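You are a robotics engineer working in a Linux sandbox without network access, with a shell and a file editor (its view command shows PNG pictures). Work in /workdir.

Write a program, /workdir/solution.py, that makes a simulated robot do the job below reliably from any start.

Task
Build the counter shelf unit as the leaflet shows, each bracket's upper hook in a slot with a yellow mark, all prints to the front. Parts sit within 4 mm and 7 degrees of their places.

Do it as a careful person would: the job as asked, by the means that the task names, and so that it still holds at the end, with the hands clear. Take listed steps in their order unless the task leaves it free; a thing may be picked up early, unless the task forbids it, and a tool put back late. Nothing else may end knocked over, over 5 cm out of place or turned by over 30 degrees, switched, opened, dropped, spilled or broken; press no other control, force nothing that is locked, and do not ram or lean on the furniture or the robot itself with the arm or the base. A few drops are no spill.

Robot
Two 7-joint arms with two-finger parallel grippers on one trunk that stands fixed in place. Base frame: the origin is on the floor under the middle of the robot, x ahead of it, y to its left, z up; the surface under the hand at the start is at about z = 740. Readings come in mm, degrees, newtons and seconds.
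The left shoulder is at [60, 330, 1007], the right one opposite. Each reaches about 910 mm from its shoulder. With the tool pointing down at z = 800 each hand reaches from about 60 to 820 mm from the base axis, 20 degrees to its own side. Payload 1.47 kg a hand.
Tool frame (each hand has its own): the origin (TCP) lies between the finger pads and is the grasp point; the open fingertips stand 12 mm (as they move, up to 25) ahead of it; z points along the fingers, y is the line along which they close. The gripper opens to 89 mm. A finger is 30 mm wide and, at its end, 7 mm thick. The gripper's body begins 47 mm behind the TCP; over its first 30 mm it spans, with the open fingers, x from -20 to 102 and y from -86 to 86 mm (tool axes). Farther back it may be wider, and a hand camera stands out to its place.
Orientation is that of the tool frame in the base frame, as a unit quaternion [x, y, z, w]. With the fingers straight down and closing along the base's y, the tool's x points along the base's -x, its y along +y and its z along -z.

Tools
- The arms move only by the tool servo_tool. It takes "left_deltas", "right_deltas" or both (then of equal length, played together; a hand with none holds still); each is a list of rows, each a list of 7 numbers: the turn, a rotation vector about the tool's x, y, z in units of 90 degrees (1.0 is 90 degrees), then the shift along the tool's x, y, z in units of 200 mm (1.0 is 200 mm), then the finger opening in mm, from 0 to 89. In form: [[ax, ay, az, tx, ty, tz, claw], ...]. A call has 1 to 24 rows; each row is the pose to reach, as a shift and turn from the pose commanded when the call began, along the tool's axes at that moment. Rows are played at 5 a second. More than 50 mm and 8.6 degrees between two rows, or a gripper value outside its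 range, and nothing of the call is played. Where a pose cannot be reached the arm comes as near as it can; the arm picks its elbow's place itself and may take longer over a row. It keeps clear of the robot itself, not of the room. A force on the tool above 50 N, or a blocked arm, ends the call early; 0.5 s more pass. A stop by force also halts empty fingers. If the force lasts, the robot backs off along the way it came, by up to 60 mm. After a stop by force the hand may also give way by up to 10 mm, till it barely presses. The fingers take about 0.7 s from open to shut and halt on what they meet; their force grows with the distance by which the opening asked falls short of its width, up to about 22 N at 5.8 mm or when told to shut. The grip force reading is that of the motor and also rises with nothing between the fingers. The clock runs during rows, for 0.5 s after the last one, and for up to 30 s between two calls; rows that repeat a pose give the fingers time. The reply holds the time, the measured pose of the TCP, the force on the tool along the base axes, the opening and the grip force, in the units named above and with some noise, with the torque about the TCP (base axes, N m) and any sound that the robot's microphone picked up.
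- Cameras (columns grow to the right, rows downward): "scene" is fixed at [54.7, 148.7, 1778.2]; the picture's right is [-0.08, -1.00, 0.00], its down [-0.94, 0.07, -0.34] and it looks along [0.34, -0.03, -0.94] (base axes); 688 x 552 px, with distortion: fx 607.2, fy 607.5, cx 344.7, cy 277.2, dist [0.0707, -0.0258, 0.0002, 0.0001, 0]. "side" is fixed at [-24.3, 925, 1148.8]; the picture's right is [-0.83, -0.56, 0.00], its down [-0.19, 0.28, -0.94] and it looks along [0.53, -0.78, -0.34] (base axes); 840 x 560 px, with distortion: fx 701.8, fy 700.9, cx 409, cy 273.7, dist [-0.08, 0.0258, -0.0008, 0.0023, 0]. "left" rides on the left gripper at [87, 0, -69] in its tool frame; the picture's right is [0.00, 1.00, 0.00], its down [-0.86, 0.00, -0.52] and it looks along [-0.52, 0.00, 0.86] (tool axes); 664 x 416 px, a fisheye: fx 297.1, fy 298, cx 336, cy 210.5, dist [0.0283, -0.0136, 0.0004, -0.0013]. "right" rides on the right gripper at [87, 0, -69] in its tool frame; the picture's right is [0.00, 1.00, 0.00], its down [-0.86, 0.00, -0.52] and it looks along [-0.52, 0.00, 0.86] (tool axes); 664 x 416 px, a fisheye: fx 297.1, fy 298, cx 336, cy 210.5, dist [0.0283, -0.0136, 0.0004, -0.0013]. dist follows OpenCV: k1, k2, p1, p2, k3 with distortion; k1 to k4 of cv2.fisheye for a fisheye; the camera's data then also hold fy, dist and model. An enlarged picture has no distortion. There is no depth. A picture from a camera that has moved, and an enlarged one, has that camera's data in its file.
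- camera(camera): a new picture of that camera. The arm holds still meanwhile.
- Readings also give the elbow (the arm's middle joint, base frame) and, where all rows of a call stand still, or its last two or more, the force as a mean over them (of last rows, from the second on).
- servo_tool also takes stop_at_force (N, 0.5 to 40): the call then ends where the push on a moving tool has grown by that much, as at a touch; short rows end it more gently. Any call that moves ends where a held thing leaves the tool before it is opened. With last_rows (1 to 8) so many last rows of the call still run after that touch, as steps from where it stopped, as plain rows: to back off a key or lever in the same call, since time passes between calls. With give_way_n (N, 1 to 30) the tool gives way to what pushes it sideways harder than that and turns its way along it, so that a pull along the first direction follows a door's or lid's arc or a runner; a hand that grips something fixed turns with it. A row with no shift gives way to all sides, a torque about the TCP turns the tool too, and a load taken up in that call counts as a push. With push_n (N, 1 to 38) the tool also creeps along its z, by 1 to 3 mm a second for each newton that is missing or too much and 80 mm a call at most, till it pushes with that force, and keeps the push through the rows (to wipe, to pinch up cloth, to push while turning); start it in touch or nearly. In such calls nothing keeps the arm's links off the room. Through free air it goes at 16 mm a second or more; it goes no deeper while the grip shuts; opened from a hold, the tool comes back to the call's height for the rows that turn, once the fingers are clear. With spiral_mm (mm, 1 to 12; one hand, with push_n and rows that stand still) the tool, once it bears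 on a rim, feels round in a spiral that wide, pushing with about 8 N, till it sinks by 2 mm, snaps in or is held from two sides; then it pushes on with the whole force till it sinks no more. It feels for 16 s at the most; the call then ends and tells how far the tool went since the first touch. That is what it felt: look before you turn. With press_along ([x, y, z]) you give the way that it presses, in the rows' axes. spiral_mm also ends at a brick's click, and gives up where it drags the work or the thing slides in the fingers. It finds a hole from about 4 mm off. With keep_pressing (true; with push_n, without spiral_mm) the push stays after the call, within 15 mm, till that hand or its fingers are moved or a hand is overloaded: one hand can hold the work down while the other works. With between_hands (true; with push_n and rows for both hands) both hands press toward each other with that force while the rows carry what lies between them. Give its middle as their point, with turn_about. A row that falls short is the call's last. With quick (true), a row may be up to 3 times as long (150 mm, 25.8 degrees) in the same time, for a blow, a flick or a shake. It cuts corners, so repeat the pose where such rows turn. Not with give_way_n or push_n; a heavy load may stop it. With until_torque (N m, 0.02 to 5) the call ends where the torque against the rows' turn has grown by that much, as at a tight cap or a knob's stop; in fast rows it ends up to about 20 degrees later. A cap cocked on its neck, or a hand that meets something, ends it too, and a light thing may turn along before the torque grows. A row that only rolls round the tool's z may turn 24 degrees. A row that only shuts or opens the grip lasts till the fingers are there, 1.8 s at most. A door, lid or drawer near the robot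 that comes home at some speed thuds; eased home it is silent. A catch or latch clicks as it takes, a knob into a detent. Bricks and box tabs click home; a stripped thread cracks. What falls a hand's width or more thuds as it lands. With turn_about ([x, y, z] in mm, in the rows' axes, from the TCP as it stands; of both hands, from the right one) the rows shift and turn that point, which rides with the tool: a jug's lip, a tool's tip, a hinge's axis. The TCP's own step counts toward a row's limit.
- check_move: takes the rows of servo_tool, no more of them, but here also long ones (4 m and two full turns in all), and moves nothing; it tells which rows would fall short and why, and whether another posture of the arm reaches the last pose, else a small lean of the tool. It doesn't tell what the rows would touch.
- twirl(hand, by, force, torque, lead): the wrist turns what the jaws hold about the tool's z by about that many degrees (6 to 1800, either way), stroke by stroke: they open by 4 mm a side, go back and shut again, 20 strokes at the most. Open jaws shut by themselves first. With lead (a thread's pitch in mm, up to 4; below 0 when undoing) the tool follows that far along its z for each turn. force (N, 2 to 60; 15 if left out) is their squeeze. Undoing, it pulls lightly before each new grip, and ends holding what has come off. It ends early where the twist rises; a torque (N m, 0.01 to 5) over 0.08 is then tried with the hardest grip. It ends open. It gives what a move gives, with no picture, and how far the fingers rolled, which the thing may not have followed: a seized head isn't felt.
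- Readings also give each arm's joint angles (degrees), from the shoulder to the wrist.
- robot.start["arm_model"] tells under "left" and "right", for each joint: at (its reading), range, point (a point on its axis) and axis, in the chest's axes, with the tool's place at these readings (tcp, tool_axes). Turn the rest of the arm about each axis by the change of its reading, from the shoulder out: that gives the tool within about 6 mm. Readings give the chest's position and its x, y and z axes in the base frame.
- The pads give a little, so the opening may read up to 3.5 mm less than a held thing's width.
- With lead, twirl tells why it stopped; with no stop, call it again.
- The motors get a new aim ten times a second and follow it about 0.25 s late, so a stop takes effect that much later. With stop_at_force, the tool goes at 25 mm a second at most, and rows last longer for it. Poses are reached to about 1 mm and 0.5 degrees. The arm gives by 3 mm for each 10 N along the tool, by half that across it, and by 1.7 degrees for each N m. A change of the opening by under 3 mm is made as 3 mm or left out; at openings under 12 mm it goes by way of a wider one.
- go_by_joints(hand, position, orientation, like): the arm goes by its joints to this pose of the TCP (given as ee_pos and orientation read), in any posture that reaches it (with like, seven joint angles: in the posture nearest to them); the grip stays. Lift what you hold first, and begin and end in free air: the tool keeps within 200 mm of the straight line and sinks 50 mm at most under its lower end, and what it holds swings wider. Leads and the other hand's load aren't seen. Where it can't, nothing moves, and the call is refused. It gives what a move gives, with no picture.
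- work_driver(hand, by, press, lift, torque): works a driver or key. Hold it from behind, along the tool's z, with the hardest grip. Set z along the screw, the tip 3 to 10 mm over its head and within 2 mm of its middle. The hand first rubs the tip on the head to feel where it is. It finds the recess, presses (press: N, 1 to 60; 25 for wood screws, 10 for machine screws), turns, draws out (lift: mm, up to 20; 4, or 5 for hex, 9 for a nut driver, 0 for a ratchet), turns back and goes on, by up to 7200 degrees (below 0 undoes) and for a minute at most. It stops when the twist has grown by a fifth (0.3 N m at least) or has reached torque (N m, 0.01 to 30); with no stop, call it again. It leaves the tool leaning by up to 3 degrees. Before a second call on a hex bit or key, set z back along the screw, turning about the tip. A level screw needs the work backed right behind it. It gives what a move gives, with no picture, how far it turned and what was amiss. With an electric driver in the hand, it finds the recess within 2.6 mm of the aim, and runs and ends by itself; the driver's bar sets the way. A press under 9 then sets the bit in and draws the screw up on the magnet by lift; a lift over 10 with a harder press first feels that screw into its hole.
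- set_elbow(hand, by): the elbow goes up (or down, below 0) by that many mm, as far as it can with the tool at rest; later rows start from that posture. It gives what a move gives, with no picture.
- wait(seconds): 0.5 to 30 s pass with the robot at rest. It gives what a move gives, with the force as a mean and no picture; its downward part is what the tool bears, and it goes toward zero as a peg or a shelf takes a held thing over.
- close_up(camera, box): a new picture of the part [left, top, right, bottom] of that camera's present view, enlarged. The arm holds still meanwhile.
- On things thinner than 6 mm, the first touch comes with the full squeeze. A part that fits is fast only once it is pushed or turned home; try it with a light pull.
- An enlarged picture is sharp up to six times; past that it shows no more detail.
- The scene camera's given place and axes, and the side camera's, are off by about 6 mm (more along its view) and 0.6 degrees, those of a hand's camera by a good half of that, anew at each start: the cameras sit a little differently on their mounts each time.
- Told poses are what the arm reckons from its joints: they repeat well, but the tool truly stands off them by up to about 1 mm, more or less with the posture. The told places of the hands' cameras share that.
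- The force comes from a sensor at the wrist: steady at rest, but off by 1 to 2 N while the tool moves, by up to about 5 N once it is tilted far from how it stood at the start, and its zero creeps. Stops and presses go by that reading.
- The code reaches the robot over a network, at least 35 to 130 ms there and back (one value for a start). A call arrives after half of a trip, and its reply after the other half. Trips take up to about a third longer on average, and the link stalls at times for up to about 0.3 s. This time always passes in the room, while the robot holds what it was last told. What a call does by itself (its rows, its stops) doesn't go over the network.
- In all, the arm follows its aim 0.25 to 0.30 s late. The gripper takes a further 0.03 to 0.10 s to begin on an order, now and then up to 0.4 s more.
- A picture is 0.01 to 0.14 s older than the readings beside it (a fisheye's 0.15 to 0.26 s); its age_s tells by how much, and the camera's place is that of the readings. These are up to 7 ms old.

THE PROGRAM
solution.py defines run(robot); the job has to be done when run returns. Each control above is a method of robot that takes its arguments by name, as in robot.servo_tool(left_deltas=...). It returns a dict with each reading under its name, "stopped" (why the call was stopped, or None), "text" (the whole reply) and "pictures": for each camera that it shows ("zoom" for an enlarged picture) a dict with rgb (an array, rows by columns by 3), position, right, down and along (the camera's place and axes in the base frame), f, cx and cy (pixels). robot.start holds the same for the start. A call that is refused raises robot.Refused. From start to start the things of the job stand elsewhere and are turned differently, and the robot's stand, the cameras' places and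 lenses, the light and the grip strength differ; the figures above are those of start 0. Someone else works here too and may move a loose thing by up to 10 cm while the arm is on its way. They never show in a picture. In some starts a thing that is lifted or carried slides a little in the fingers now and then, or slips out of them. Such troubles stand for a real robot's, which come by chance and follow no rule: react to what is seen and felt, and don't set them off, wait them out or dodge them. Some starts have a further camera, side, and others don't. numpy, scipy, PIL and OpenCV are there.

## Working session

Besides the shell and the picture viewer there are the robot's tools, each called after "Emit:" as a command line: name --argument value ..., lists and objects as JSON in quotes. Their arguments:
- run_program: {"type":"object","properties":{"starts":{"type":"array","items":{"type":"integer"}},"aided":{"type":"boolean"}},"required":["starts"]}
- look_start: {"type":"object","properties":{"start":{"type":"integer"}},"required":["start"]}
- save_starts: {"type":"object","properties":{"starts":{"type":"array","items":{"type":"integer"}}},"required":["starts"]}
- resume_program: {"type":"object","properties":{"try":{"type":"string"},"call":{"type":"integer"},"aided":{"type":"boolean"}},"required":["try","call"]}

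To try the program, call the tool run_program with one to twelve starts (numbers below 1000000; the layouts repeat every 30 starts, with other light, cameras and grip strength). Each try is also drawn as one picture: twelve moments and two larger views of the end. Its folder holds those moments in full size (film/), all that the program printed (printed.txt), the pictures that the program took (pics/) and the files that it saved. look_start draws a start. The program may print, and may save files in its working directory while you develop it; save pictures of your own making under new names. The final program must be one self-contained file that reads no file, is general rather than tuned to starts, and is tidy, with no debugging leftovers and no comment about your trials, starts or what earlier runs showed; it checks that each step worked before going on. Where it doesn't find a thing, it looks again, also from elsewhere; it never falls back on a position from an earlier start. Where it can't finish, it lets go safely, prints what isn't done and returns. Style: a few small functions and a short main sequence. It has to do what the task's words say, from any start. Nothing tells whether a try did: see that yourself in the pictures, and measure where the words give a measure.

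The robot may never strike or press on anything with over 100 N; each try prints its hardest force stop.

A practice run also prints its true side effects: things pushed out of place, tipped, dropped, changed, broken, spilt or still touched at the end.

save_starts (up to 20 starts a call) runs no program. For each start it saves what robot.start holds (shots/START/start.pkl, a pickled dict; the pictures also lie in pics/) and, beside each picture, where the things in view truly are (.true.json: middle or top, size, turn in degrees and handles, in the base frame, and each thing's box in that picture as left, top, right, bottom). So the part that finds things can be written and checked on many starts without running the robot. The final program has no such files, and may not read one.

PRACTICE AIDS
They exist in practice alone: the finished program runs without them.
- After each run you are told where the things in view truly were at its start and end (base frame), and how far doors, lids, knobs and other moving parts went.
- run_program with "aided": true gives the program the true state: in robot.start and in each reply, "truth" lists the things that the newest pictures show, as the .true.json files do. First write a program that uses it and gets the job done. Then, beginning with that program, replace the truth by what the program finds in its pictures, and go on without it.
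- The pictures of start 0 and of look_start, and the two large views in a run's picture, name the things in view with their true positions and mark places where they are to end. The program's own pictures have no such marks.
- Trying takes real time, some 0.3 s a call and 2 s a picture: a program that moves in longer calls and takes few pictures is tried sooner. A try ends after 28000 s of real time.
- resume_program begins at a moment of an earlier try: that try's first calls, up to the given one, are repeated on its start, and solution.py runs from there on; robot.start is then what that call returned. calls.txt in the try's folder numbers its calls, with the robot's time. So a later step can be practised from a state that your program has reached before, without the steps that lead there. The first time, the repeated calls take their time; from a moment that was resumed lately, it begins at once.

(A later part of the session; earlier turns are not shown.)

View /workdir/w/m1.png

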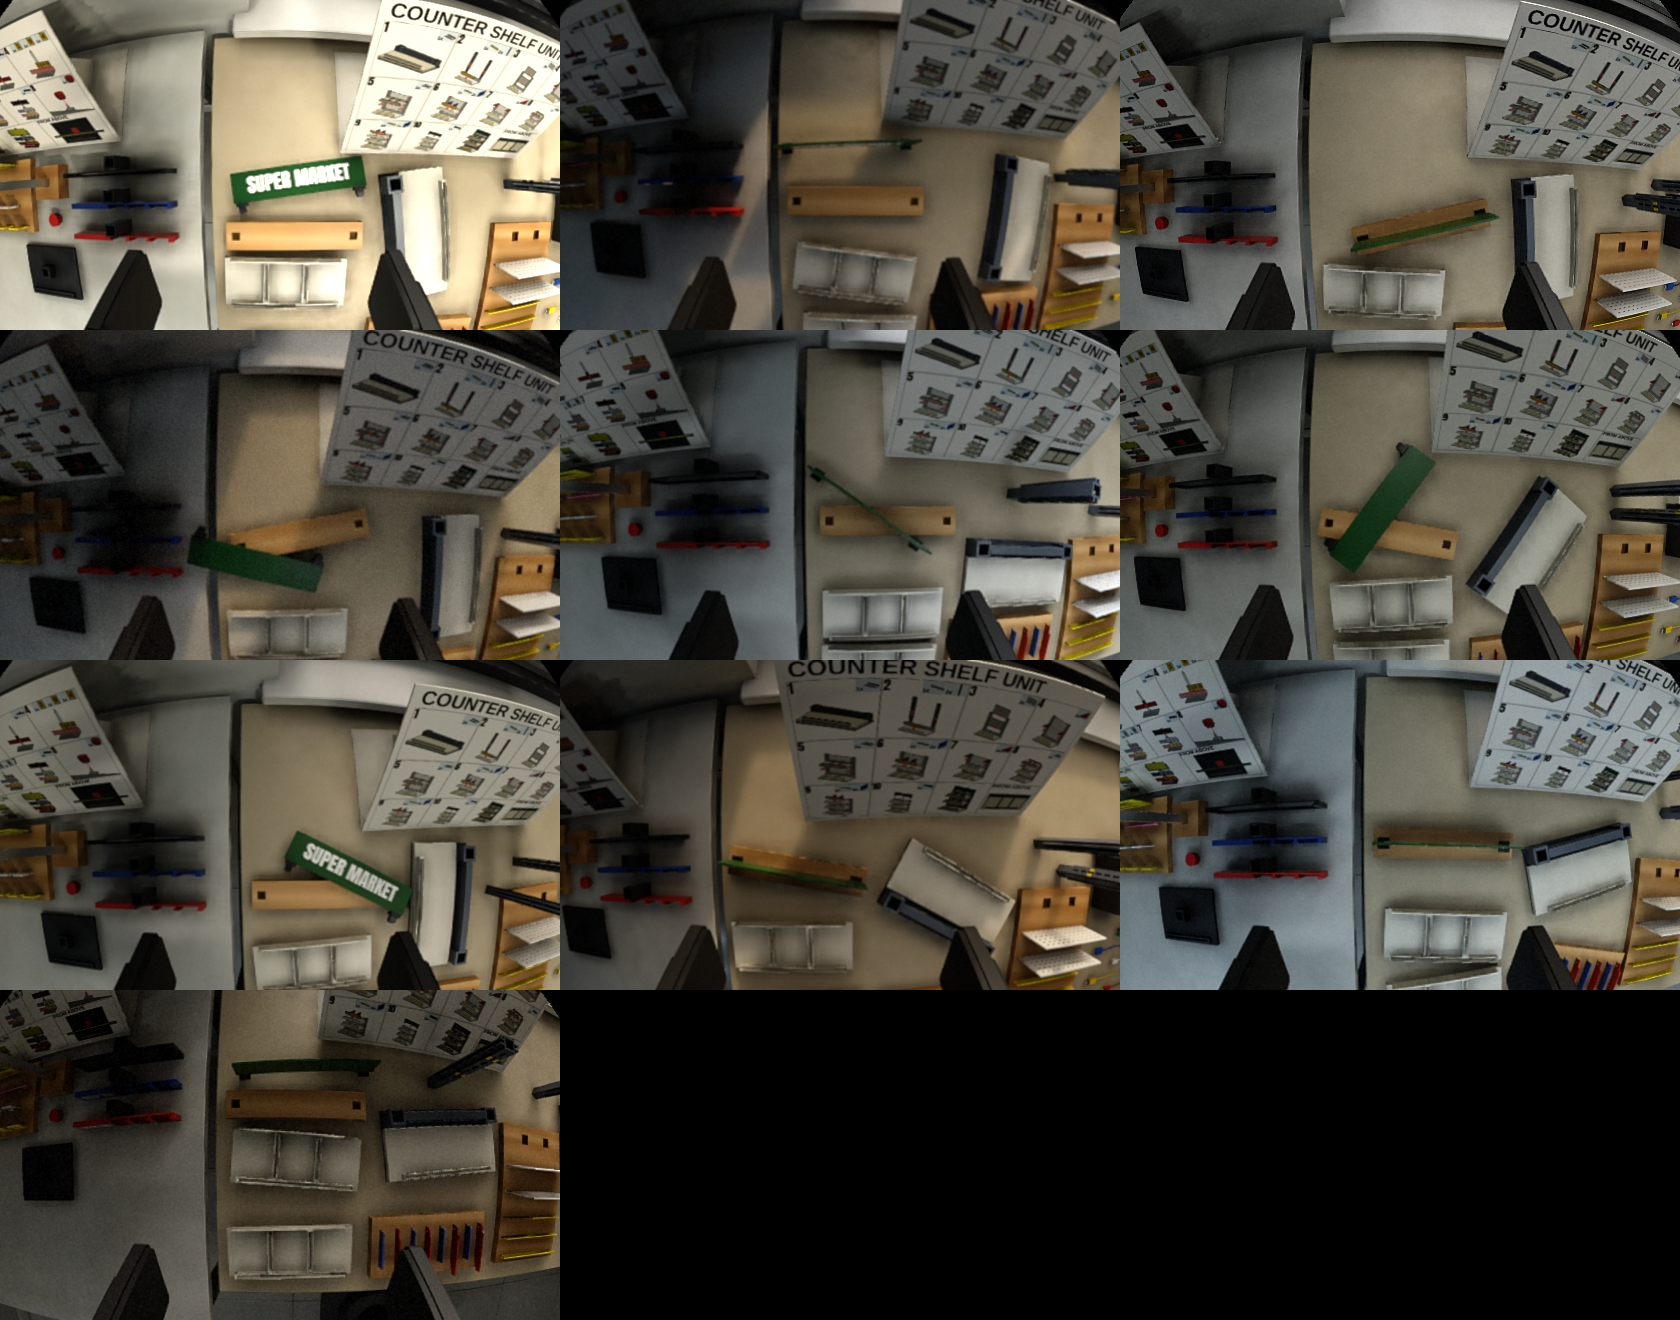

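```bash
cd /workdir; ls; wc -l src/* w/*
```

```text
b.sh
pics
runs
shots
solution.py
src
start0
w
      58 src/a_head.py
     115 src/b_shapes.py
     184 src/c_fit.py
     115 src/d_hand.py
      99 src/e_plan.py
      41 w/ba.py
      61 w/cam.py
      19 w/d_base.py
      20 w/d_base2.py
      24 w/d_base3.py
      39 w/dev.py
      37 w/dims.py
      18 w/e1.py
      26 w/e2.py
      32 w/e3.py
      21 w/e4.py
      16 w/e5.py
      18 w/e6.py
       4 w/m.py
   10594 w/m1.png
   11937 w/m2.png
      14 w/mont.py
      26 w/rec.py
      12 w/t1.py
   14287 w/top0.png
   13915 w/top1.png
      17 w/x1.py
      33 w/x2.py
      24 w/x3.py
      88 w/xlib.py
   51894 total
```

```bash
cd /workdir; cat src/a_head.py src/b_shapes.py src/c_fit.py
```

```text
"""Build the counter shelf unit of the leaflet.

Every part is found with the hand cameras by fitting its edges, taken, carried along a
checked path, felt into its place and looked at again.  Lengths are in mm, angles in degrees.
Poses are 4 x 4 matrices; a part's own x runs along it, y to its back and z up.
"""
import itertools

import cv2
import numpy as np
from numpy.linalg import inv, norm
from scipy.spatial.transform import Rotation

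TABLE = 740.0
RANDOM = np.random.default_rng(0)


class Trouble(Exception):
    """A step did not work."""


# ---------------------------------------------------------------- poses

def pose(x=0.0, y=0.0, z=0.0, rx=0.0, ry=0.0, rz=0.0):
    """A shift and a rotation vector as a matrix."""
    matrix = np.eye(4)
    matrix[:3, :3] = cv2.Rodrigues(np.radians([rx, ry, rz]))[0]
    matrix[:3, 3] = x, y, z
    return matrix


def vector(matrix):
    """The six numbers that pose() takes."""
    return np.r_[matrix[:3, 3], Rotation.from_matrix(matrix[:3, :3]).as_rotvec(degrees=True)]


def frame(origin, axes):
    matrix = np.eye(4)
    matrix[:3, :3] = np.transpose(axes)
    matrix[:3, 3] = origin
    return matrix


def apply(matrix, points):
    return np.asarray(points, float) @ matrix[:3, :3].T + matrix[:3, 3]


def unit(v):
    return v / (norm(v, axis=-1, keepdims=True) + 1e-9)


def heading(v):
    return np.degrees(np.arctan2(v[1], v[0]))


def wrapped(angle):
    return (angle + 180) % 360 - 180


# ---------------------------------------------------------------- shapes

def box(x, y, z):
    """A box from its three ranges; a single number is a range about zero."""
    return np.transpose([(-r, r) if np.isscalar(r) else sorted(r) for r in (x, y, z)]).astype(float)


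def loop(*corners):
    return [(a, b) for a, b in zip(corners, corners[1:] + corners[:1])]


def rim(x, y, z):
    """The edges of a level rectangle."""
    (x0, y0, _), (x1, y1, _) = box(x, y, 0)
    return loop((x0, y0, z), (x1, y0, z), (x1, y1, z), (x0, y1, z))


def wires(x, y, z):
    """The twelve edges of a box."""
    low, high = rim(x, y, z[0]), rim(x, y, z[1])
    return low + high + [(a[0], b[0]) for a, b in zip(low, high)]


def about(middle, half):
    return middle - half, middle + half


def plate(outline, half):
    """The edges of an upright plate with an outline in x and z."""
    faces = [loop(*[(x, y, z) for x, z in outline]) for y in (-half, half)]
    return faces[0] + faces[1] + [(a[0], b[0]) for a, b in zip(*faces)]


class Shape:
    """Boxes that hide and obstruct, and edges, cut into short pieces, that show in pictures."""

    def __init__(self, blocks=(), boxes=(), edges=(), piece=3.0):
        self.boxes = np.array([box(*b) for b in (*blocks, *boxes)])
        pieces = []
        for a, b in [*edges, *(e for block in blocks for e in wires(*block))]:
            stops = np.linspace(a, b, max(1, round(norm(np.subtract(b, a)) / piece)) + 1)
            pieces += zip(stops[:-1], stops[1:])
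        self.edges = np.array(pieces)
        self.bounds = np.array([self.boxes[:, 0].min(0), self.boxes[:, 1].max(0)])


class Thing:
    """A part of some kind at some pose; match tells how well the pictures bore that out."""

    def __init__(self, kind, place):
        self.kind, self.shape, self.pose, self.match = kind, SHAPES[kind], place, 0.0


def finger_boxes(opening):
    """The fingers and the palm in the tool's frame."""
    tip, gap = 25.5 - 13 * (opening / 89) ** 2, opening / 2
    boxes = [box(24, 52, (-77, -46))]
    for side in (-1, 1):
        boxes += [box(16, (side * gap, side * (gap + 9)), (tip - 20, tip)),
                  box(16, (side * gap, side * (gap + 16)), (tip - 46, tip - 15)),
                  box(14, (side * 0.3 * gap, side * (0.75 * gap + 52)), (-50, tip - 46))]
    return np.array(boxes)


CAMERA = frame((87, 0, -69), [(0, 1, 0), (-0.8555, 0, -0.5178), (-0.5178, 0, 0.8555)])
POST, POST_TOP, FLOOR = 105.0, 232.0, 3.0       # sockets from the middle, an upright's length, a socket's floor
SLOTS = 60.0 + 22.0 * np.arange(8)              # the slots' middles over an upright's foot
SIDES = (-1, 1)
BRACKET = [(-87.5, 0), (-7.5, 0), (-5.3, -2.2), (-5.3, -6), (0, -6), (0, -7), (7, -7), (9, -9), (9, -19.3),
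           (3.5, -19.3), (3.5, -13.8), (0, -13.8), (0, -29), (7, -29), (9, -31), (9, -41.3), (3.5, -41.3),
           (3.5, -35.8), (0, -35.8), (0, -41.8), (-12, -41.8), (-87.5, -12)]


def channel(x, y, floor):
    """Boxes and edges of a funnel-mouthed channel with the given outer ranges."""
    (x0, y0, _), (x1, y1, _) = box(x, y, 0)
    mouth = floor + 16
    slot = rim((x0 + 3.6, x1 - 3.6), (y0 + 3.6, y1 - 3.6), mouth - 3.5)
    walls = [(x, (y0, y0 + 1)), (x, (y1 - 1, y1)), ((x0, x0 + 1), y), ((x1 - 1, x1), y)]
    return [(x, y, (floor, mouth - 3.5))] + [(*wall, (floor, mouth)) for wall in walls], rim(x, y, mouth) + slot


def base_shape():
    boxes, edges = channel(99.8, about(-104.9, 5.3), 19)
    blocks = [(90, 7.7, (FLOOR, 43))] + [(about(s * POST, 14.85), 14.85, (FLOOR, 43)) for s in SIDES]
    edges += rim(124.6, (-112.5, -17.4), 19) + [e for s in SIDES for e in rim(about(s * POST, 10.2), 10.2, 43)]
    return Shape(blocks, boxes + [(124.6, (-112.5, -17.4), (0, 19)), (125, (-114, 16), (0, FLOOR))], edges)


def upright_shape():
    lips = [((s * 10, s * 17), (t * 2.4, t * 5), (40, POST_TOP)) for s in SIDES for t in SIDES]
    slots = [e for z in SLOTS for e in loop(*[(x, -10, z + h) for x, h in ((-2.5, -8), (2.5, -8), (2.5, 8), (-2.5, 8))])]
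    return Shape([(10, 10, (0, POST_TOP)), *lips], edges=rim(7.35, 7.35, POST_TOP) + slots, piece=4.0)


def shelf_shape():
    boxes, edges = [], []
    for x, y in [(99.8, about(-40, 5.3))] + [(about(s * 35, 5.3), (-34.6, 41)) for s in SIDES]:
        boxes, edges = (a + b for a, b in zip((boxes, edges), channel(x, y, 14.5)))
    return Shape([(111.5, 46, (0, 14.5)), (100, (42.7, 45.2), (14.5, 34))], boxes, edges)


def header_shape():
    feet = [(about(s * POST, r), r, z) for s in SIDES for r, z in ((10, (12, 17)), (6.5, (0, 12)))]
    return Shape([(120, 2, (17, 72)), *feet])


SHAPES = {
    "base": base_shape(), "upright": upright_shape(), "shelf": shelf_shape(), "header": header_shape(),
    "fence": Shape([(95, 1.5, (0, 30))]), "panel": Shape([(93.5, 1.5, (0, 97))]), "divider": Shape([(33, 1.5, (0, 40))], piece=2.0),
    "bracket": Shape(edges=plate(BRACKET, 1.5), piece=2.0, boxes=[
        ((x, -5.3), 1.5, (z, 0)) for x, z in ((-87.5, -12), (-68, -19.5), (-49, -27), (-30, -34.5))]
        + [((-12, 0), 1.5, (-41.8, -6)), ((0, 9), 1.5, (-19.3, -7)), ((0, 9), 1.5, (-41.3, -29))]),
}

# ---------------------------------------------------------------- pictures and edge fitting

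class View:
    """A picture of a hand camera, with the hand as it stood."""

    def __init__(self, picture, hand, tool, opening):
        self.picture, self.hand, self.tool, self.opening = picture, hand, tool, opening
        self.rgb = cv2.GaussianBlur(picture["rgb"].astype(np.float32), (0, 0), 0.7)

    def camera(self, mount=None):
        """The camera's pose, corrected for how it really sits on the hand."""
        return self.tool @ CAMERA @ pose(*(self.hand.mount if mount is None else mount))

    def project(self, points, mount=None):
        return pixels(self.picture, apply(inv(self.camera(mount)), points))

    def sees(self, points, things):
        """Which points lie in the picture, hidden neither by the things nor by the hand."""
        camera = self.camera()
        local = apply(inv(camera), points)
        size = np.array(self.rgb.shape[1::-1])
        spots = pixels(self.picture, local)
        seen = (unit(local)[:, 2] > 0.48) & ((spots > 4) & (spots < size - 5)).all(1)
        blocks = [(t.pose, t.shape.boxes) for t in things] + [(self.tool, finger_boxes(self.opening))]
        for place, boxes in blocks:
            back = inv(place)
            seen[seen] = ~crosses(apply(back, camera[:3, 3]), apply(back, points[seen]), boxes)
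        return seen

    def sample(self, image, spots):
        spots = spots.astype(np.float32)
        return cv2.remap(image, spots[..., 0], spots[..., 1], cv2.INTER_LINEAR, None, cv2.BORDER_REPLICATE)


def pixels(lens, local):
    """Where points in the camera's own axes lie in its picture."""
    flat = local[..., :2] / np.maximum(local[..., 2:], 1e-3)
    if lens.get("model") == "fisheye":
        radius = norm(flat, axis=-1, keepdims=True) + 1e-9
        angle = np.arctan(radius)
        flat = flat / radius * angle * np.polyval([*lens["dist"][::-1], 1], angle ** 2)
    return flat * [lens["f"], lens.get("fy", lens["f"])] + [lens["cx"], lens["cy"]]


def crosses(eye, points, boxes):
    """Whether the line from the eye to each point passes through one of the boxes."""
    rays = (points - eye + 1e-9)[:, None]
    low, high = (boxes[:, 0] + 0.15 - eye) / rays, (boxes[:, 1] - 0.15 - eye) / rays
    enter, leave = np.minimum(low, high).max(2), np.maximum(low, high).min(2)
    return ((enter < leave) & (enter < 1) & (leave > 0)).any(1)


class Probe:
    """The edges that a picture shows across the visible edges of a thing's model."""

    def __init__(self, view, thing, others, spread):
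        ends = apply(thing.pose, thing.shape.edges)
        seen = view.sees(ends.mean(1), [thing, *others])
        span = np.diff(view.project(ends), axis=1)[:, 0]
        keep = np.flatnonzero(seen & (norm(span, axis=1) > 0.8))
        keep = keep[np.linspace(0, len(keep) - 1, min(len(keep), 500)).astype(int)]
        self.view, self.count, self.points = view, len(keep), thing.shape.edges[keep].mean(1)
        self.normals = unit(span[keep]) @ [[0, 1], [-1, 0]]
        self.spots = view.project(apply(thing.pose, self.points))
        self.slopes = np.stack([self.moved(thing.pose @ pose(*step)) for step in np.eye(6) * 0.1], 1) * 10
        if self.count:
            self.scale = np.median(norm(self.slopes[:, :3], axis=1))
            self.reach = int(np.clip(2.2 * norm(self.slopes * spread, axis=1).max(), 8, 150))
            self.find_edges(span[keep])

    def moved(self, place, mount=None):
        """How far each model point moves across its edge, in pixels."""
        return ((self.view.project(apply(place, self.points), mount) - self.spots) * self.normals).sum(1)

    def find_edges(self, span):
        steps = np.arange(-self.reach - 2, self.reach + 3)[:, None]
        lines = self.spots[:, None] + steps * self.normals[:, None]
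        along = unit(span) * np.clip(norm(span, axis=1), 6, 16)[:, None]
        rgb = np.stack([self.view.sample(self.view.rgb, lines + k * along[:, None]) for k in np.linspace(-0.5, 0.5, 5)])
        change = rgb[:, :, 2:] - rgb[:, :, :-2]
        change = (norm(change.mean(0), axis=-1) - 0.5 * norm(change.std(0), axis=-1)).clip(0)
        before, here, after = change[:, :-2], change[:, 1:-1], change[:, 2:]
        contrast = here / (rgb.mean((0, 3))[:, 2:-2] + 30)
        peak = (here > before) & (here >= after) & (contrast > 0.012)
        self.strength = np.where(peak, contrast / (contrast + 0.08), 0).astype(np.float32)
        self.offset = steps[2:-2, 0] + np.where(peak, (after - before) / (2 * (2 * here - before - after) + 1e-9), 0)

    def score(self, steps, slack):
        """For each of many small steps of the thing, how well its edges then lie on the picture's."""
        width = max(0.8, slack * self.scale)
        near = self.strength.copy()
        for k in range(1, min(int(2.5 * width) + 1, self.reach)):
            faded = self.strength * np.exp(-0.5 * (k / width) ** 2)
            near[:, k:] = np.maximum(near[:, k:], faded[:, :-k])
            near[:, :-k] = np.maximum(near[:, :-k], faded[:, k:])
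        near -= 0.7 * cv2.blur(near, (int(10 * width) | 1, 1))
        column = np.clip(np.rint(steps @ self.slopes.T).astype(int) + self.reach, 0, 2 * self.reach)
        return near[np.arange(self.count), column].sum(1)

    def nearest(self, expected, slack):
        """The offset of the edge that best answers each model point, and its weight."""
        width = max(0.9, slack * self.scale)
        merit = self.strength * np.exp(-0.5 * ((self.offset - expected[:, None]) / width) ** 2)
        best = np.arange(self.count), merit.argmax(1)
        return self.offset[best], merit[best]


def probe(views, thing, others, spread):
    return [p for p in (Probe(view, thing, others, spread) for view in views) if p.count >= 6]


def search(probes, spread):
    """The step of the thing, within about the spread, that suits the pictures best."""
    count = sum(p.count for p in probes)
    sway = np.sqrt(sum(((p.slopes / p.scale) ** 2).sum(0) for p in probes) / count) + 1e-6
    steps, slack = RANDOM.normal(size=(2000, 6)) * spread, 0.25 * (spread * sway).max()
    steps[0] = 0
    while True:
        merit = sum(p.score(steps, slack) for p in probes) / count - 0.004 * ((steps / spread) ** 2).sum(1)
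        best = steps[np.argsort(-merit)[:50]]
        if slack < 0.25:
            return best[0]
        noise = np.minimum(1.2 * slack / sway, 0.6 * spread)
        steps = np.vstack([best, np.repeat(best, 20, 0) + RANDOM.normal(size=(1000, 6)) * noise])
        slack *= 0.7


def settle(slopes, probes, prior, spread, trust=1.0):
    """Least squares on the nearest edges; prior is the step that leads back to the expected state."""
    step = np.zeros(len(spread))
    for slack in (0.6, 0.5, 0.4, 0.3, 0.3, 0.3):
        matrix, right = np.diag(spread ** -2.0), prior / spread ** 2
        for slope, p in zip(slopes, probes):
            offset, weight = p.nearest(slope @ step, slack)
            weight = trust * weight / (0.5 + 0.4 * p.scale) ** 2
            matrix, right = matrix + (slope.T * weight) @ slope, right + slope.T @ (weight * offset)
        step = np.linalg.solve(matrix, right)
    return step


def fit(thing, views, others, spread):
    """A copy of the thing, moved onto its edges in the views, with the share of them that were found."""
    spread = np.maximum(np.array(spread, float), 1e-3)
    found = Thing(thing.kind, thing.pose)
    for stage in (spread, np.minimum(spread, 1.0), None, None):
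        probes = probe(views, found, others, np.minimum(spread, 0.5) if stage is None else stage)
        if not probes:
            return found
        if stage is None:
            step = settle([p.slopes for p in probes], probes, vector(inv(found.pose) @ thing.pose), spread)
        else:
            step = search(probes, stage)
        found.pose = found.pose @ pose(*step)
    found.match = float(np.concatenate([p.nearest(p.slopes @ step, 0.4)[1] for p in probes]).mean())
    return found


def calibrate(thing, views, others, spread):
    """Fit a thing together with the seats of the cameras that saw it."""
    hands = list(dict.fromkeys(view.hand for view in views))
    spread = np.concatenate([np.maximum(spread, 1e-3)] + [MOUNT_SPREAD] * len(hands))
    copies = [fit(thing, [view], others, (5, 5, 3, 0.5, 0.5, 2)) for view in views]
    views, copies = zip(*[pair for pair in zip(views, copies) if pair[1].match > 0.6 * max(c.match for c in copies)])
    start = thing.pose
    for rough in (True, False, False):
        probes = [Probe(view, thing, others, np.full(6, 0.5)) for view in views]
        slopes = [np.zeros((p.count, len(spread))) for p in probes]
        for p, slope in zip(probes, slopes):
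            slope[:, :6] = p.slopes
            for k, step in enumerate(np.eye(6) * 0.1):
                slope[:, 6 + 6 * hands.index(p.view.hand) + k] = 10 * p.moved(thing.pose, p.view.hand.mount + step)
        prior = np.concatenate([vector(inv(thing.pose) @ start)] + [-hand.mount for hand in hands])
        if rough:
            rows, offsets = np.vstack(slopes), np.concatenate([p.moved(c.pose) for p, c in zip(probes, copies)])
            step = np.linalg.solve(rows.T @ rows + np.diag(spread ** -2.0), rows.T @ offsets + prior / spread ** 2)
        else:
            step = settle(slopes, probes, prior, spread, 0.03)
        thing.pose = thing.pose @ pose(*step[:6])
        for hand, change in zip(hands, step[6:].reshape(-1, 6)):
            hand.mount = hand.mount + change


MOUNT_SPREAD = (2.0, 2.0, 2.5, 0.25, 0.25, 0.25)
```

```bash
cd /workdir; cat src/d_hand.py src/e_plan.py; cat b.sh w/dev.py w/rec.py w/x2.py
```

```text
# ---------------------------------------------------------------- the hands

def tool_pose(position, camera_side, lean=0.0):
    """Fingers down, the camera toward a compass angle; lean swings the fingers toward the camera's side."""
    return pose(*position, rz=camera_side) @ pose(ry=-lean) @ pose(rx=180)


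class Turn:
    """The way from one orientation to another: about the vertical, the short way plus whole turns."""

    def __init__(self, start, goal, turns=0):
        *_, z, w = Rotation.from_matrix(goal[:3, :3] @ start[:3, :3].T).as_quat()
        self.start, self.twist = start, wrapped(2 * np.degrees(np.arctan2(z, w))) + 360 * turns
        self.swing = vector(pose(rz=-self.twist) @ goal @ inv(start))[3:]
        self.angle = abs(self.twist) + norm(self.swing)

    def path(self, stops, step):
        """Poses along straight lines between stops, each a position and a share of the turn."""
        rows = []
        for a, b in zip(stops, stops[1:]):
            count = int(max(norm(b[:3] - a[:3]) / step, abs(b[3] - a[3]) * self.angle / 8)) + 1
            rows += list(np.linspace(a, b, count + 1)[1:])
        rows = np.array(rows)
        turned = (Rotation.from_rotvec(rows[:, 3:] * [0, 0, self.twist], degrees=True)
                  * Rotation.from_rotvec(rows[:, 3:] * self.swing, degrees=True))
        path = np.tile(np.eye(4), (len(rows), 1, 1))
        path[:, :3, :3], path[:, :3, 3] = turned.as_matrix() @ self.start[:3, :3], rows[:, :3]
        return path


def glide(start, goal, step=45.0, turns=0):
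    return Turn(start, goal, turns).path([np.r_[start[:3, 3], 0], np.r_[goal[:3, 3], 1]], step)


class Hand:
    """One arm with its gripper and camera."""

    def __init__(self, robot, name):
        self.robot, self.name = robot, name
        self.side = 1 if name == "left" else -1
        self.shoulder = np.add(robot.start["chest position"], robot.start["arm_model"][name]["point"][0])
        self.lens = robot.start["pictures"][name]
        self.mount, self.claw = np.zeros(6), 89.0
        self.read(robot.start)

    def read(self, reply):
        reading = {key[len(self.name) + 1:]: value for key, value in reply.items() if key.startswith(self.name)}
        self.pose = frame(reading["ee_pos"], Rotation.from_quat(reading["orientation"]).as_matrix().T)
        self.force, self.opening = np.array(reading["force"]), reading["opening"]
        self.joints, self.elbow, self.stopped = reading["joint angles"], reading["elbow"], reply["stopped"]

    def posture(self, path):
        """For each pose, with the elbow up: wrist, elbow, stretch of the arm, bend and spin of the wrist."""
        path = np.reshape(path, (-1, 4, 4))
        along, up = path[:, :3, 2], np.array([0, 0, 1.0])
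        heel = path[:, :3, 3] - 247 * along - self.shoulder
        forearm = unit(heel)
        for _ in range(3):
            out = unit(forearm - (forearm * along).sum(1, keepdims=True) * along)
            wrist = heel - 76 * out
            stretch, ahead = norm(wrist, axis=1, keepdims=True), unit(wrist)
            above = unit(up - ahead[:, 2:] * ahead)
            slope = np.arccos(np.clip((stretch ** 2 + 351 ** 2 - 298 ** 2) / (2 * 351 * stretch), -1, 1))
            forearm = np.cos(slope + 0.22) * ahead - np.sin(slope + 0.22) * above
        elbow = wrist - 351 * (np.cos(slope) * ahead - np.sin(slope) * above)
        bend = np.degrees(np.arccos((forearm * along).sum(1).clip(-1, 1)))
        spin = np.degrees(np.arctan2((out * path[:, :3, 1]).sum(1), (out * path[:, :3, 0]).sum(1)))
        return wrist + self.shoulder, elbow + self.shoulder, stretch[:, 0], bend, spin

    def play(self, path, claw=None, **options):
        """Go through the poses; False if the robot stopped on the way."""
        self.claw = self.claw if claw is None else claw
        start = self.pose
        for first in range(0, len(path), 24):
            steps = [vector(inv(start) @ p) for p in path[first:first + 24]]
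            rows = [[*(s[3:] / 90), *(s[:3] / 200), self.claw] for s in steps]
            self.read(self.robot.servo_tool(**{self.name + "_deltas": rows}, **options))
            if self.stopped:
                return False
            start = path[first:first + 24][-1]
        return True

    def move(self, goal, step=45.0, **options):
        return self.play(glide(self.pose, goal, step), **options)

    def shift(self, by, step=45.0, **options):
        return self.move(pose(*by) @ self.pose, step, **options)

    def grip(self, claw):
        self.play([self.pose] * 2, claw)

    def raise_elbow(self):
        _, elbow, _, _, spin = self.posture(self.pose)
        if elbow[0, 2] - self.elbow[2] > 35 and abs(spin[0]) < 155:
            self.read(self.robot.set_elbow(hand=self.name, by=float(elbow[0, 2] - self.elbow[2])))

    def rest(self):
        self.read(self.robot.wait(seconds=0.5))

    def look(self, at=None):
        """A picture at rest: the whole view, or a close-up that takes in the given points."""
        self.rest()
        if at is None:
            picture = self.robot.camera(camera=self.name)["pictures"][self.name]
        else:
            size = np.array(self.lens["rgb"].shape[1::-1])
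            spots = pixels(self.lens, apply(inv(self.pose @ CAMERA @ pose(*self.mount)), at))
            low, high = np.clip(spots.min(0) - 6, 0, size), np.clip(spots.max(0) + 6, 0, size)
            half = np.minimum(max(50, (high - low).max() / 2), size / 2)
            middle = np.clip((low + high) / 2, half, size - half)
            frame_box = [int(v) for v in (*(middle - half), *(middle + half))]
            picture = self.robot.close_up(camera=self.name, box=frame_box)["pictures"]["zoom"]
        return View(picture, self, self.pose, self.opening)


# ---------------------------------------------------------------- keeping clear

def skin(boxes, spacing=9.0):
    """Points all over the faces of the boxes."""
    points = []
    for low, high in boxes:
        axes = [np.linspace(a, b, int((b - a) / spacing) + 2) for a, b in zip(low, high)]
        grid = np.stack(np.meshgrid(*axes), -1).reshape(-1, 3)
        points.append(grid[((grid == low) | (grid == high)).any(1)])
    return np.vstack(points)


BODY = skin([box(36, 52, (-150, -77)), box((-62, -36), 25, (-120, -77)), box(42, 42, (-290, -150)),
             box((66, 116), 22, (-104, -60)), box((36, 92), 12, (-128, -92))])
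LIMB = skin([box(42, 42, 42)], 14)


class Relief:
    """How high the things stand over each spot of the table, widened by a few margins."""

    MARGINS, CELL, CORNER = (3, 10, 24), 2.0, np.array([-100.0, -900.0])

    def __init__(self, things):
        heights = np.full((900, 650), TABLE, np.float32)
        for thing in things:
            for block in thing.shape.boxes:
                corners = apply(thing.pose, list(itertools.product(*block.T)))
                hull = cv2.convexHull(np.rint((corners[:, :2] - self.CORNER) / self.CELL).astype(np.int32))
                patch = cv2.fillConvexPoly(np.zeros_like(heights), hull, float(corners[:, 2].max()))
                np.maximum(heights, patch, out=heights)
        discs = [cv2.getStructuringElement(cv2.MORPH_ELLIPSE, (m | 1, m | 1)) for m in self.MARGINS]
        self.layers = np.stack([cv2.dilate(heights, disc) + m for disc, m in zip(discs, self.MARGINS)])

    def crowding(self, points):
        """For each row of points, how many of the margins it breaks."""
        x, y = np.moveaxis(np.rint((points[..., :2] - self.CORNER) / self.CELL).astype(int), -1, 0)
        return (self.layers[:, y.clip(0, 899), x.clip(0, 649)] > points[..., 2]).any(-1).sum(0)


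def hand_points(claw, load=None):
    """The skin of a hand, with what it holds (a thing in the tool's frame)."""
    parts = [BODY, skin(finger_boxes(claw), 7)]
    return np.vstack(parts if load is None else parts + [apply(load.pose, skin(load.shape.boxes))])


def strain(hand, path):
    """How awkward the poses are for the arm: 0 easy, 1 just possible."""
    _, _, stretch, bend, _ = hand.posture(path)
    return np.max([(stretch - 560) / 78, (215 - stretch) / 50, (45 - bend) / 25, (bend - 130) / 25, 0 * bend], 0)


def crowding(hand, path, points, relief):
    """How many margins the hand and the forearm break at each pose."""
    path = np.reshape(path, (-1, 4, 4))
    wrist, elbow = hand.posture(path)[:2]
    limb = np.concatenate([(wrist + k * (elbow - wrist))[:, None] + LIMB for k in (0, 0.2, 0.4)], 1)
    body = points @ path[:, :3, :3].transpose(0, 2, 1) + path[:, None, :3, 3]
    return relief.crowding(np.concatenate([body, limb], 1))


def winding(hand, path):
    """The wrist's spin along a path that starts where the hand is."""
    spin = np.unwrap(hand.posture([hand.pose, *path])[4], period=360)
    return spin + 360 * np.round((hand.side * hand.joints[6] - spin[0]) / 360)


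def route(hand, goal, points, relief):
    """A short path to the goal that the arm can follow and that keeps clear of all things."""
    ends = np.r_[hand.pose[:3, 3], 0], np.r_[goal[:3, 3], 1]
    turn = min((Turn(hand.pose, goal, k) for k in (0, -1, 1)),
               key=lambda t: max(abs(winding(hand, t.path(ends, 45))[-1]), SPIN_LIMIT))
    limit = max(1.0, *strain(hand, [hand.pose, goal])) + 0.03

    def cost(stops):
        path = turn.path([ends[0], *stops, ends[1]], 22)
        spin = np.abs(winding(hand, path))
        awkward = (strain(hand, path) - limit).clip(0).sum() + (spin - max(185, spin[0], spin[-1])).clip(0).sum() / 20
        broken = crowding(hand, path, points, relief)
        return 22 * len(path) + np.array([0, 40, 400, 1e4])[broken].sum() + (1e4 + 1e3 * awkward) * (awkward > 0)

    top = max(ends[0][2], ends[1][2])
    tries = [np.array([[*ends[0][:2], top + up, 0], [*ends[1][:2], top + up, 1]]) for up in (0, 40, 90, 160, 240)]
    tries = [np.linspace(*ends, 4)[1:3]] + tries
    ranked = sorted(((cost(stops), k) for k, stops in enumerate(tries)))
    for attempt in range(400):
        best = tries[ranked[0][1]]
        if ranked[0][0] < 22 * len(turn.path([ends[0], *best, ends[1]], 22)) + 100 + 5 * attempt:
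            break
        stops = tries[ranked[RANDOM.integers(min(4, len(ranked)))][1]]
        stops = stops + RANDOM.normal(size=(2, 4)) * [1, 1, 0.6, 0.004] * RANDOM.choice([15, 50, 120])
        tries.append(stops.clip([180, -620, TABLE, 0], [900, 640, 1300, 1]))
        ranked = sorted(ranked + [(cost(tries[-1]), len(tries) - 1)])
    if ranked[0][0] >= 1e4:
        raise Trouble("no free path")
    return turn.path([ends[0], *tries[ranked[0][1]], ends[1]], 45)


SPIN_LIMIT = 180
#!/bin/bash
# b.sh x1  -> experiment build; b.sh dev -> full + recorder; b.sh -> final
cd /workdir
if [ -z "$1" ]; then cat src/*.py > solution.py
elif [ "$1" = dev ]; then cat src/*.py w/rec.py > solution.py
else cat src/*.py w/$1.py w/rec.py > solution.py; fi
python3 -c "import ast;ast.parse(open('/workdir/solution.py').read())"; wc -l solution.py
"""offline helpers: exec the src files and wrap recorded pictures"""
import sys,glob,json,pickle,re,numpy as np,cv2
np.set_printoptions(precision=2,suppress=True,linewidth=200)
for f in sorted(glob.glob('/workdir/src/*.py')): exec(compile(open(f).read(),f,'exec'))
def loadpic(path):
    p=json.load(open(path[:-4]+'.json')); p['rgb']=cv2.imread(path)[:,:,::-1].copy(); return p
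class FakeHand:
    def __init__(s,m=None): s.mount=np.zeros(6) if m is None else np.array(m,float)
def toldframe(p): return frame(p['position'],[p[k] for k in('right','down','along')])
def oldview(run,n,base,hand,opening=89):
    g=lambda n:loadpic(glob.glob(f'/workdir/runs/{run:03d}_*/pics/{n:03d}_*.png')[0])
    return View(g(n),hand,toldframe(g(base))@inv(CAMERA),opening)
def draw(view,things,others=(),scale=1,gain=1.0,hand=False):
    im=view.picture['rgb'][:,:,::-1].astype(float); im=(255*(im/255)**(1/gain)).astype(np.uint8)
    im=cv2.resize(im,None,fx=scale,fy=scale,interpolation=cv2.INTER_CUBIC)
    for t in things:
        e=apply(t.pose,t.shape.edges).mean(1); s=view.sees(e,[*things,*others]); uv=(view.project(e[s])+.5)*scale-.5
        for u,v in uv: cv2.circle(im,(int(u*16),int(v*16)),int(12*max(1,scale**.5)),(255,0,255) if t.kind in('header',) else (0,255,0),-1,cv2.LINE_AA,4)
    if hand:
        for b in finger_boxes(view.opening):
            for a,c in wires(*b.T):
                uv=(view.project(apply(view.tool,np.linspace(a,c,12)))+.5)*scale-.5
                cv2.polylines(im,[np.clip(uv,-5000,5000).astype(np.int32)],False,(0,255,255),1)
    return im
def grid(ims,out,cols=3,scale=1):
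    h=max(i.shape[0] for i in ims); w=max(i.shape[1] for i in ims); rows=(len(ims)+cols-1)//cols
    M=np.zeros((rows*h,cols*w,3),np.uint8)
    for k,i in enumerate(ims): M[k//cols*h:k//cols*h+i.shape[0],k%cols*w:k%cols*w+i.shape[1]]=i
    cv2.imwrite(out,cv2.resize(M,None,fx=scale,fy=scale,interpolation=cv2.INTER_AREA))
def runviews(run,start=None,use='tcp'):
    d=glob.glob(f'/workdir/runs/{run:03d}_start{"*" if start is None else start}')[0]
    L=pickle.load(open(d+'/views.pkl','rb')); files=[f for f in sorted(glob.glob(d+'/pics/*.png'),key=lambda f:int(f.split('/')[-1].split('_')[0])) if not f.split('/')[-1].startswith('000_')]
    H={'left':FakeHand(),'right':FakeHand()}; out=[]
    for l,f in zip(L,files):
        p=dict(l['pic']); p['rgb']=cv2.imread(f)[:,:,::-1].copy(); H[l['hand']].name=l['hand']
        v=View(p,H[l['hand']],l['tool'],l['opening']); v.log=l; v.tag=l['tag']; v.file=f
        if use=='cam': v.tool=toldframe(p)@inv(CAMERA)
        out.append(v)
    return out,H

# ---- dev recorder
import pickle as _pk, time as _tm
np.set_printoptions(precision=2,suppress=True,linewidth=200)
_LOG=[]; _TRUTH=[None]; _TAG=['']
_look0=Hand.look
def _look(self,at=None):
    v=_look0(self,at)
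    _LOG.append(dict(pic={k:x for k,x in v.picture.items() if k!='rgb'},hand=self.name,tool=v.tool,opening=v.opening,mount=self.mount.copy(),joints=self.joints,tag=_TAG[0],truth=_TRUTH[0]))
    _pk.dump(_LOG,open('views.pkl','wb')); return v
Hand.look=_look
class _Spy:
    def __init__(s,r): s.r=r; s.start=r.start; s.Refused=r.Refused; s.n=0; s.time=0
    def __getattr__(s,k):
        f=getattr(s.r,k)
        def g(**kw):
            r=f(**kw); s.n+=1; s.time=r.get('time',s.time); s.last=r
            if r.get('truth'): _TRUTH[0]=r['truth']
            if r.get('stopped'): print('   [%d] stop: %s'%(s.n,r['stopped'][:70]))
            return r
        return g
_run0=run
def run(robot):
    global SPY
    SPY=_Spy(robot); t=_tm.time(); c=_tm.process_time()
    _run0(SPY); print('calls',SPY.n,'sim',SPY.time,'real %.0f cpu %.0f'%(_tm.time()-t,_tm.process_time()-c))
def aimed(target,dist,side,lean,out,az,off=8):
    T=pose(rx=out*np.sin(np.radians(az)),ry=-out*np.cos(np.radians(az)))@tool_pose((0,0,0),side,lean)
    C=T@CAMERA; d=C[:3,:3]@[0,-np.sin(np.radians(off)),np.cos(np.radians(off))]
    T[:3,3]=np.asarray(target)-d*dist-C[:3,3]; return T
def run(robot):
    L,R=Hand(robot,'left'),Hand(robot,'right')
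    tr=robot.start['truth']; b=[t for t in tr if t['name']=='shelf base'][0]
    SHAPES['wall']=Shape([((150,900),(-450,600),(740,985))]); SHAPES['l']=Shape([((b['centre'][0]+230,1100),(-450,600),(740,1050))])
    rel=Relief([Thing('wall',pose()),Thing('l',pose())]); pts=hand_points(89)
    def say(h): print(h.name,h.pose[:3,3],h.joints,np.array([x[0] for x in h.posture(h.pose)[2:]]))
    def go(h,g):
        h.play(route(h,g,pts,rel)); h.raise_elbow(); e=vector(inv(g)@h.pose)
        if np.abs(e).max()>5: print('ERR',e)
    park=lambda h: tool_pose((250,h.side*590,1190),h.side*40,20)
    for h in (L,R): h.shift((0,0,1130-h.pose[2,3]))
    for h in (R,L): go(h,park(h))
    B=np.array(b['centre']); corners=apply(pose(*B,rz=b['yaw']),list(itertools.product((-130,130),(-70,70),(-22,22))))
    for h,ps in ((R,[(380,-300),(610,-280),(600,-30),(380,-50)]),(L,[(380,460),(610,430),(610,170),(380,200)])):
        for x,y in ps:
            go(h,tool_pose((x,y,1170),0,25)); _TAG[0]='survey'; h.look()
        az=heading(B-h.shoulder)
        for spin in ((-135,-45,45,135) if h is L else (-90,0,90)):
            best=None
            for dist in (300,340,380,430):
              for lean in (0,15,30):
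                for out in (0,10,20,30,40):
                    g=aimed(B,dist,az+spin,lean,out,az)
                    if strain(h,g)[0]<.8 and crowding(h,g,pts,rel)[0]<2:
                        c=dist+2*out+abs(lean-15)
                        if best is None or c<best[0]: best=(c,g,dist,lean,out)
            if best: go(h,best[1]); _TAG[0]='calib'; h.look(corners)
        go(h,park(h))
    _pk.dump(tr,open('truth.pkl','wb'))
```

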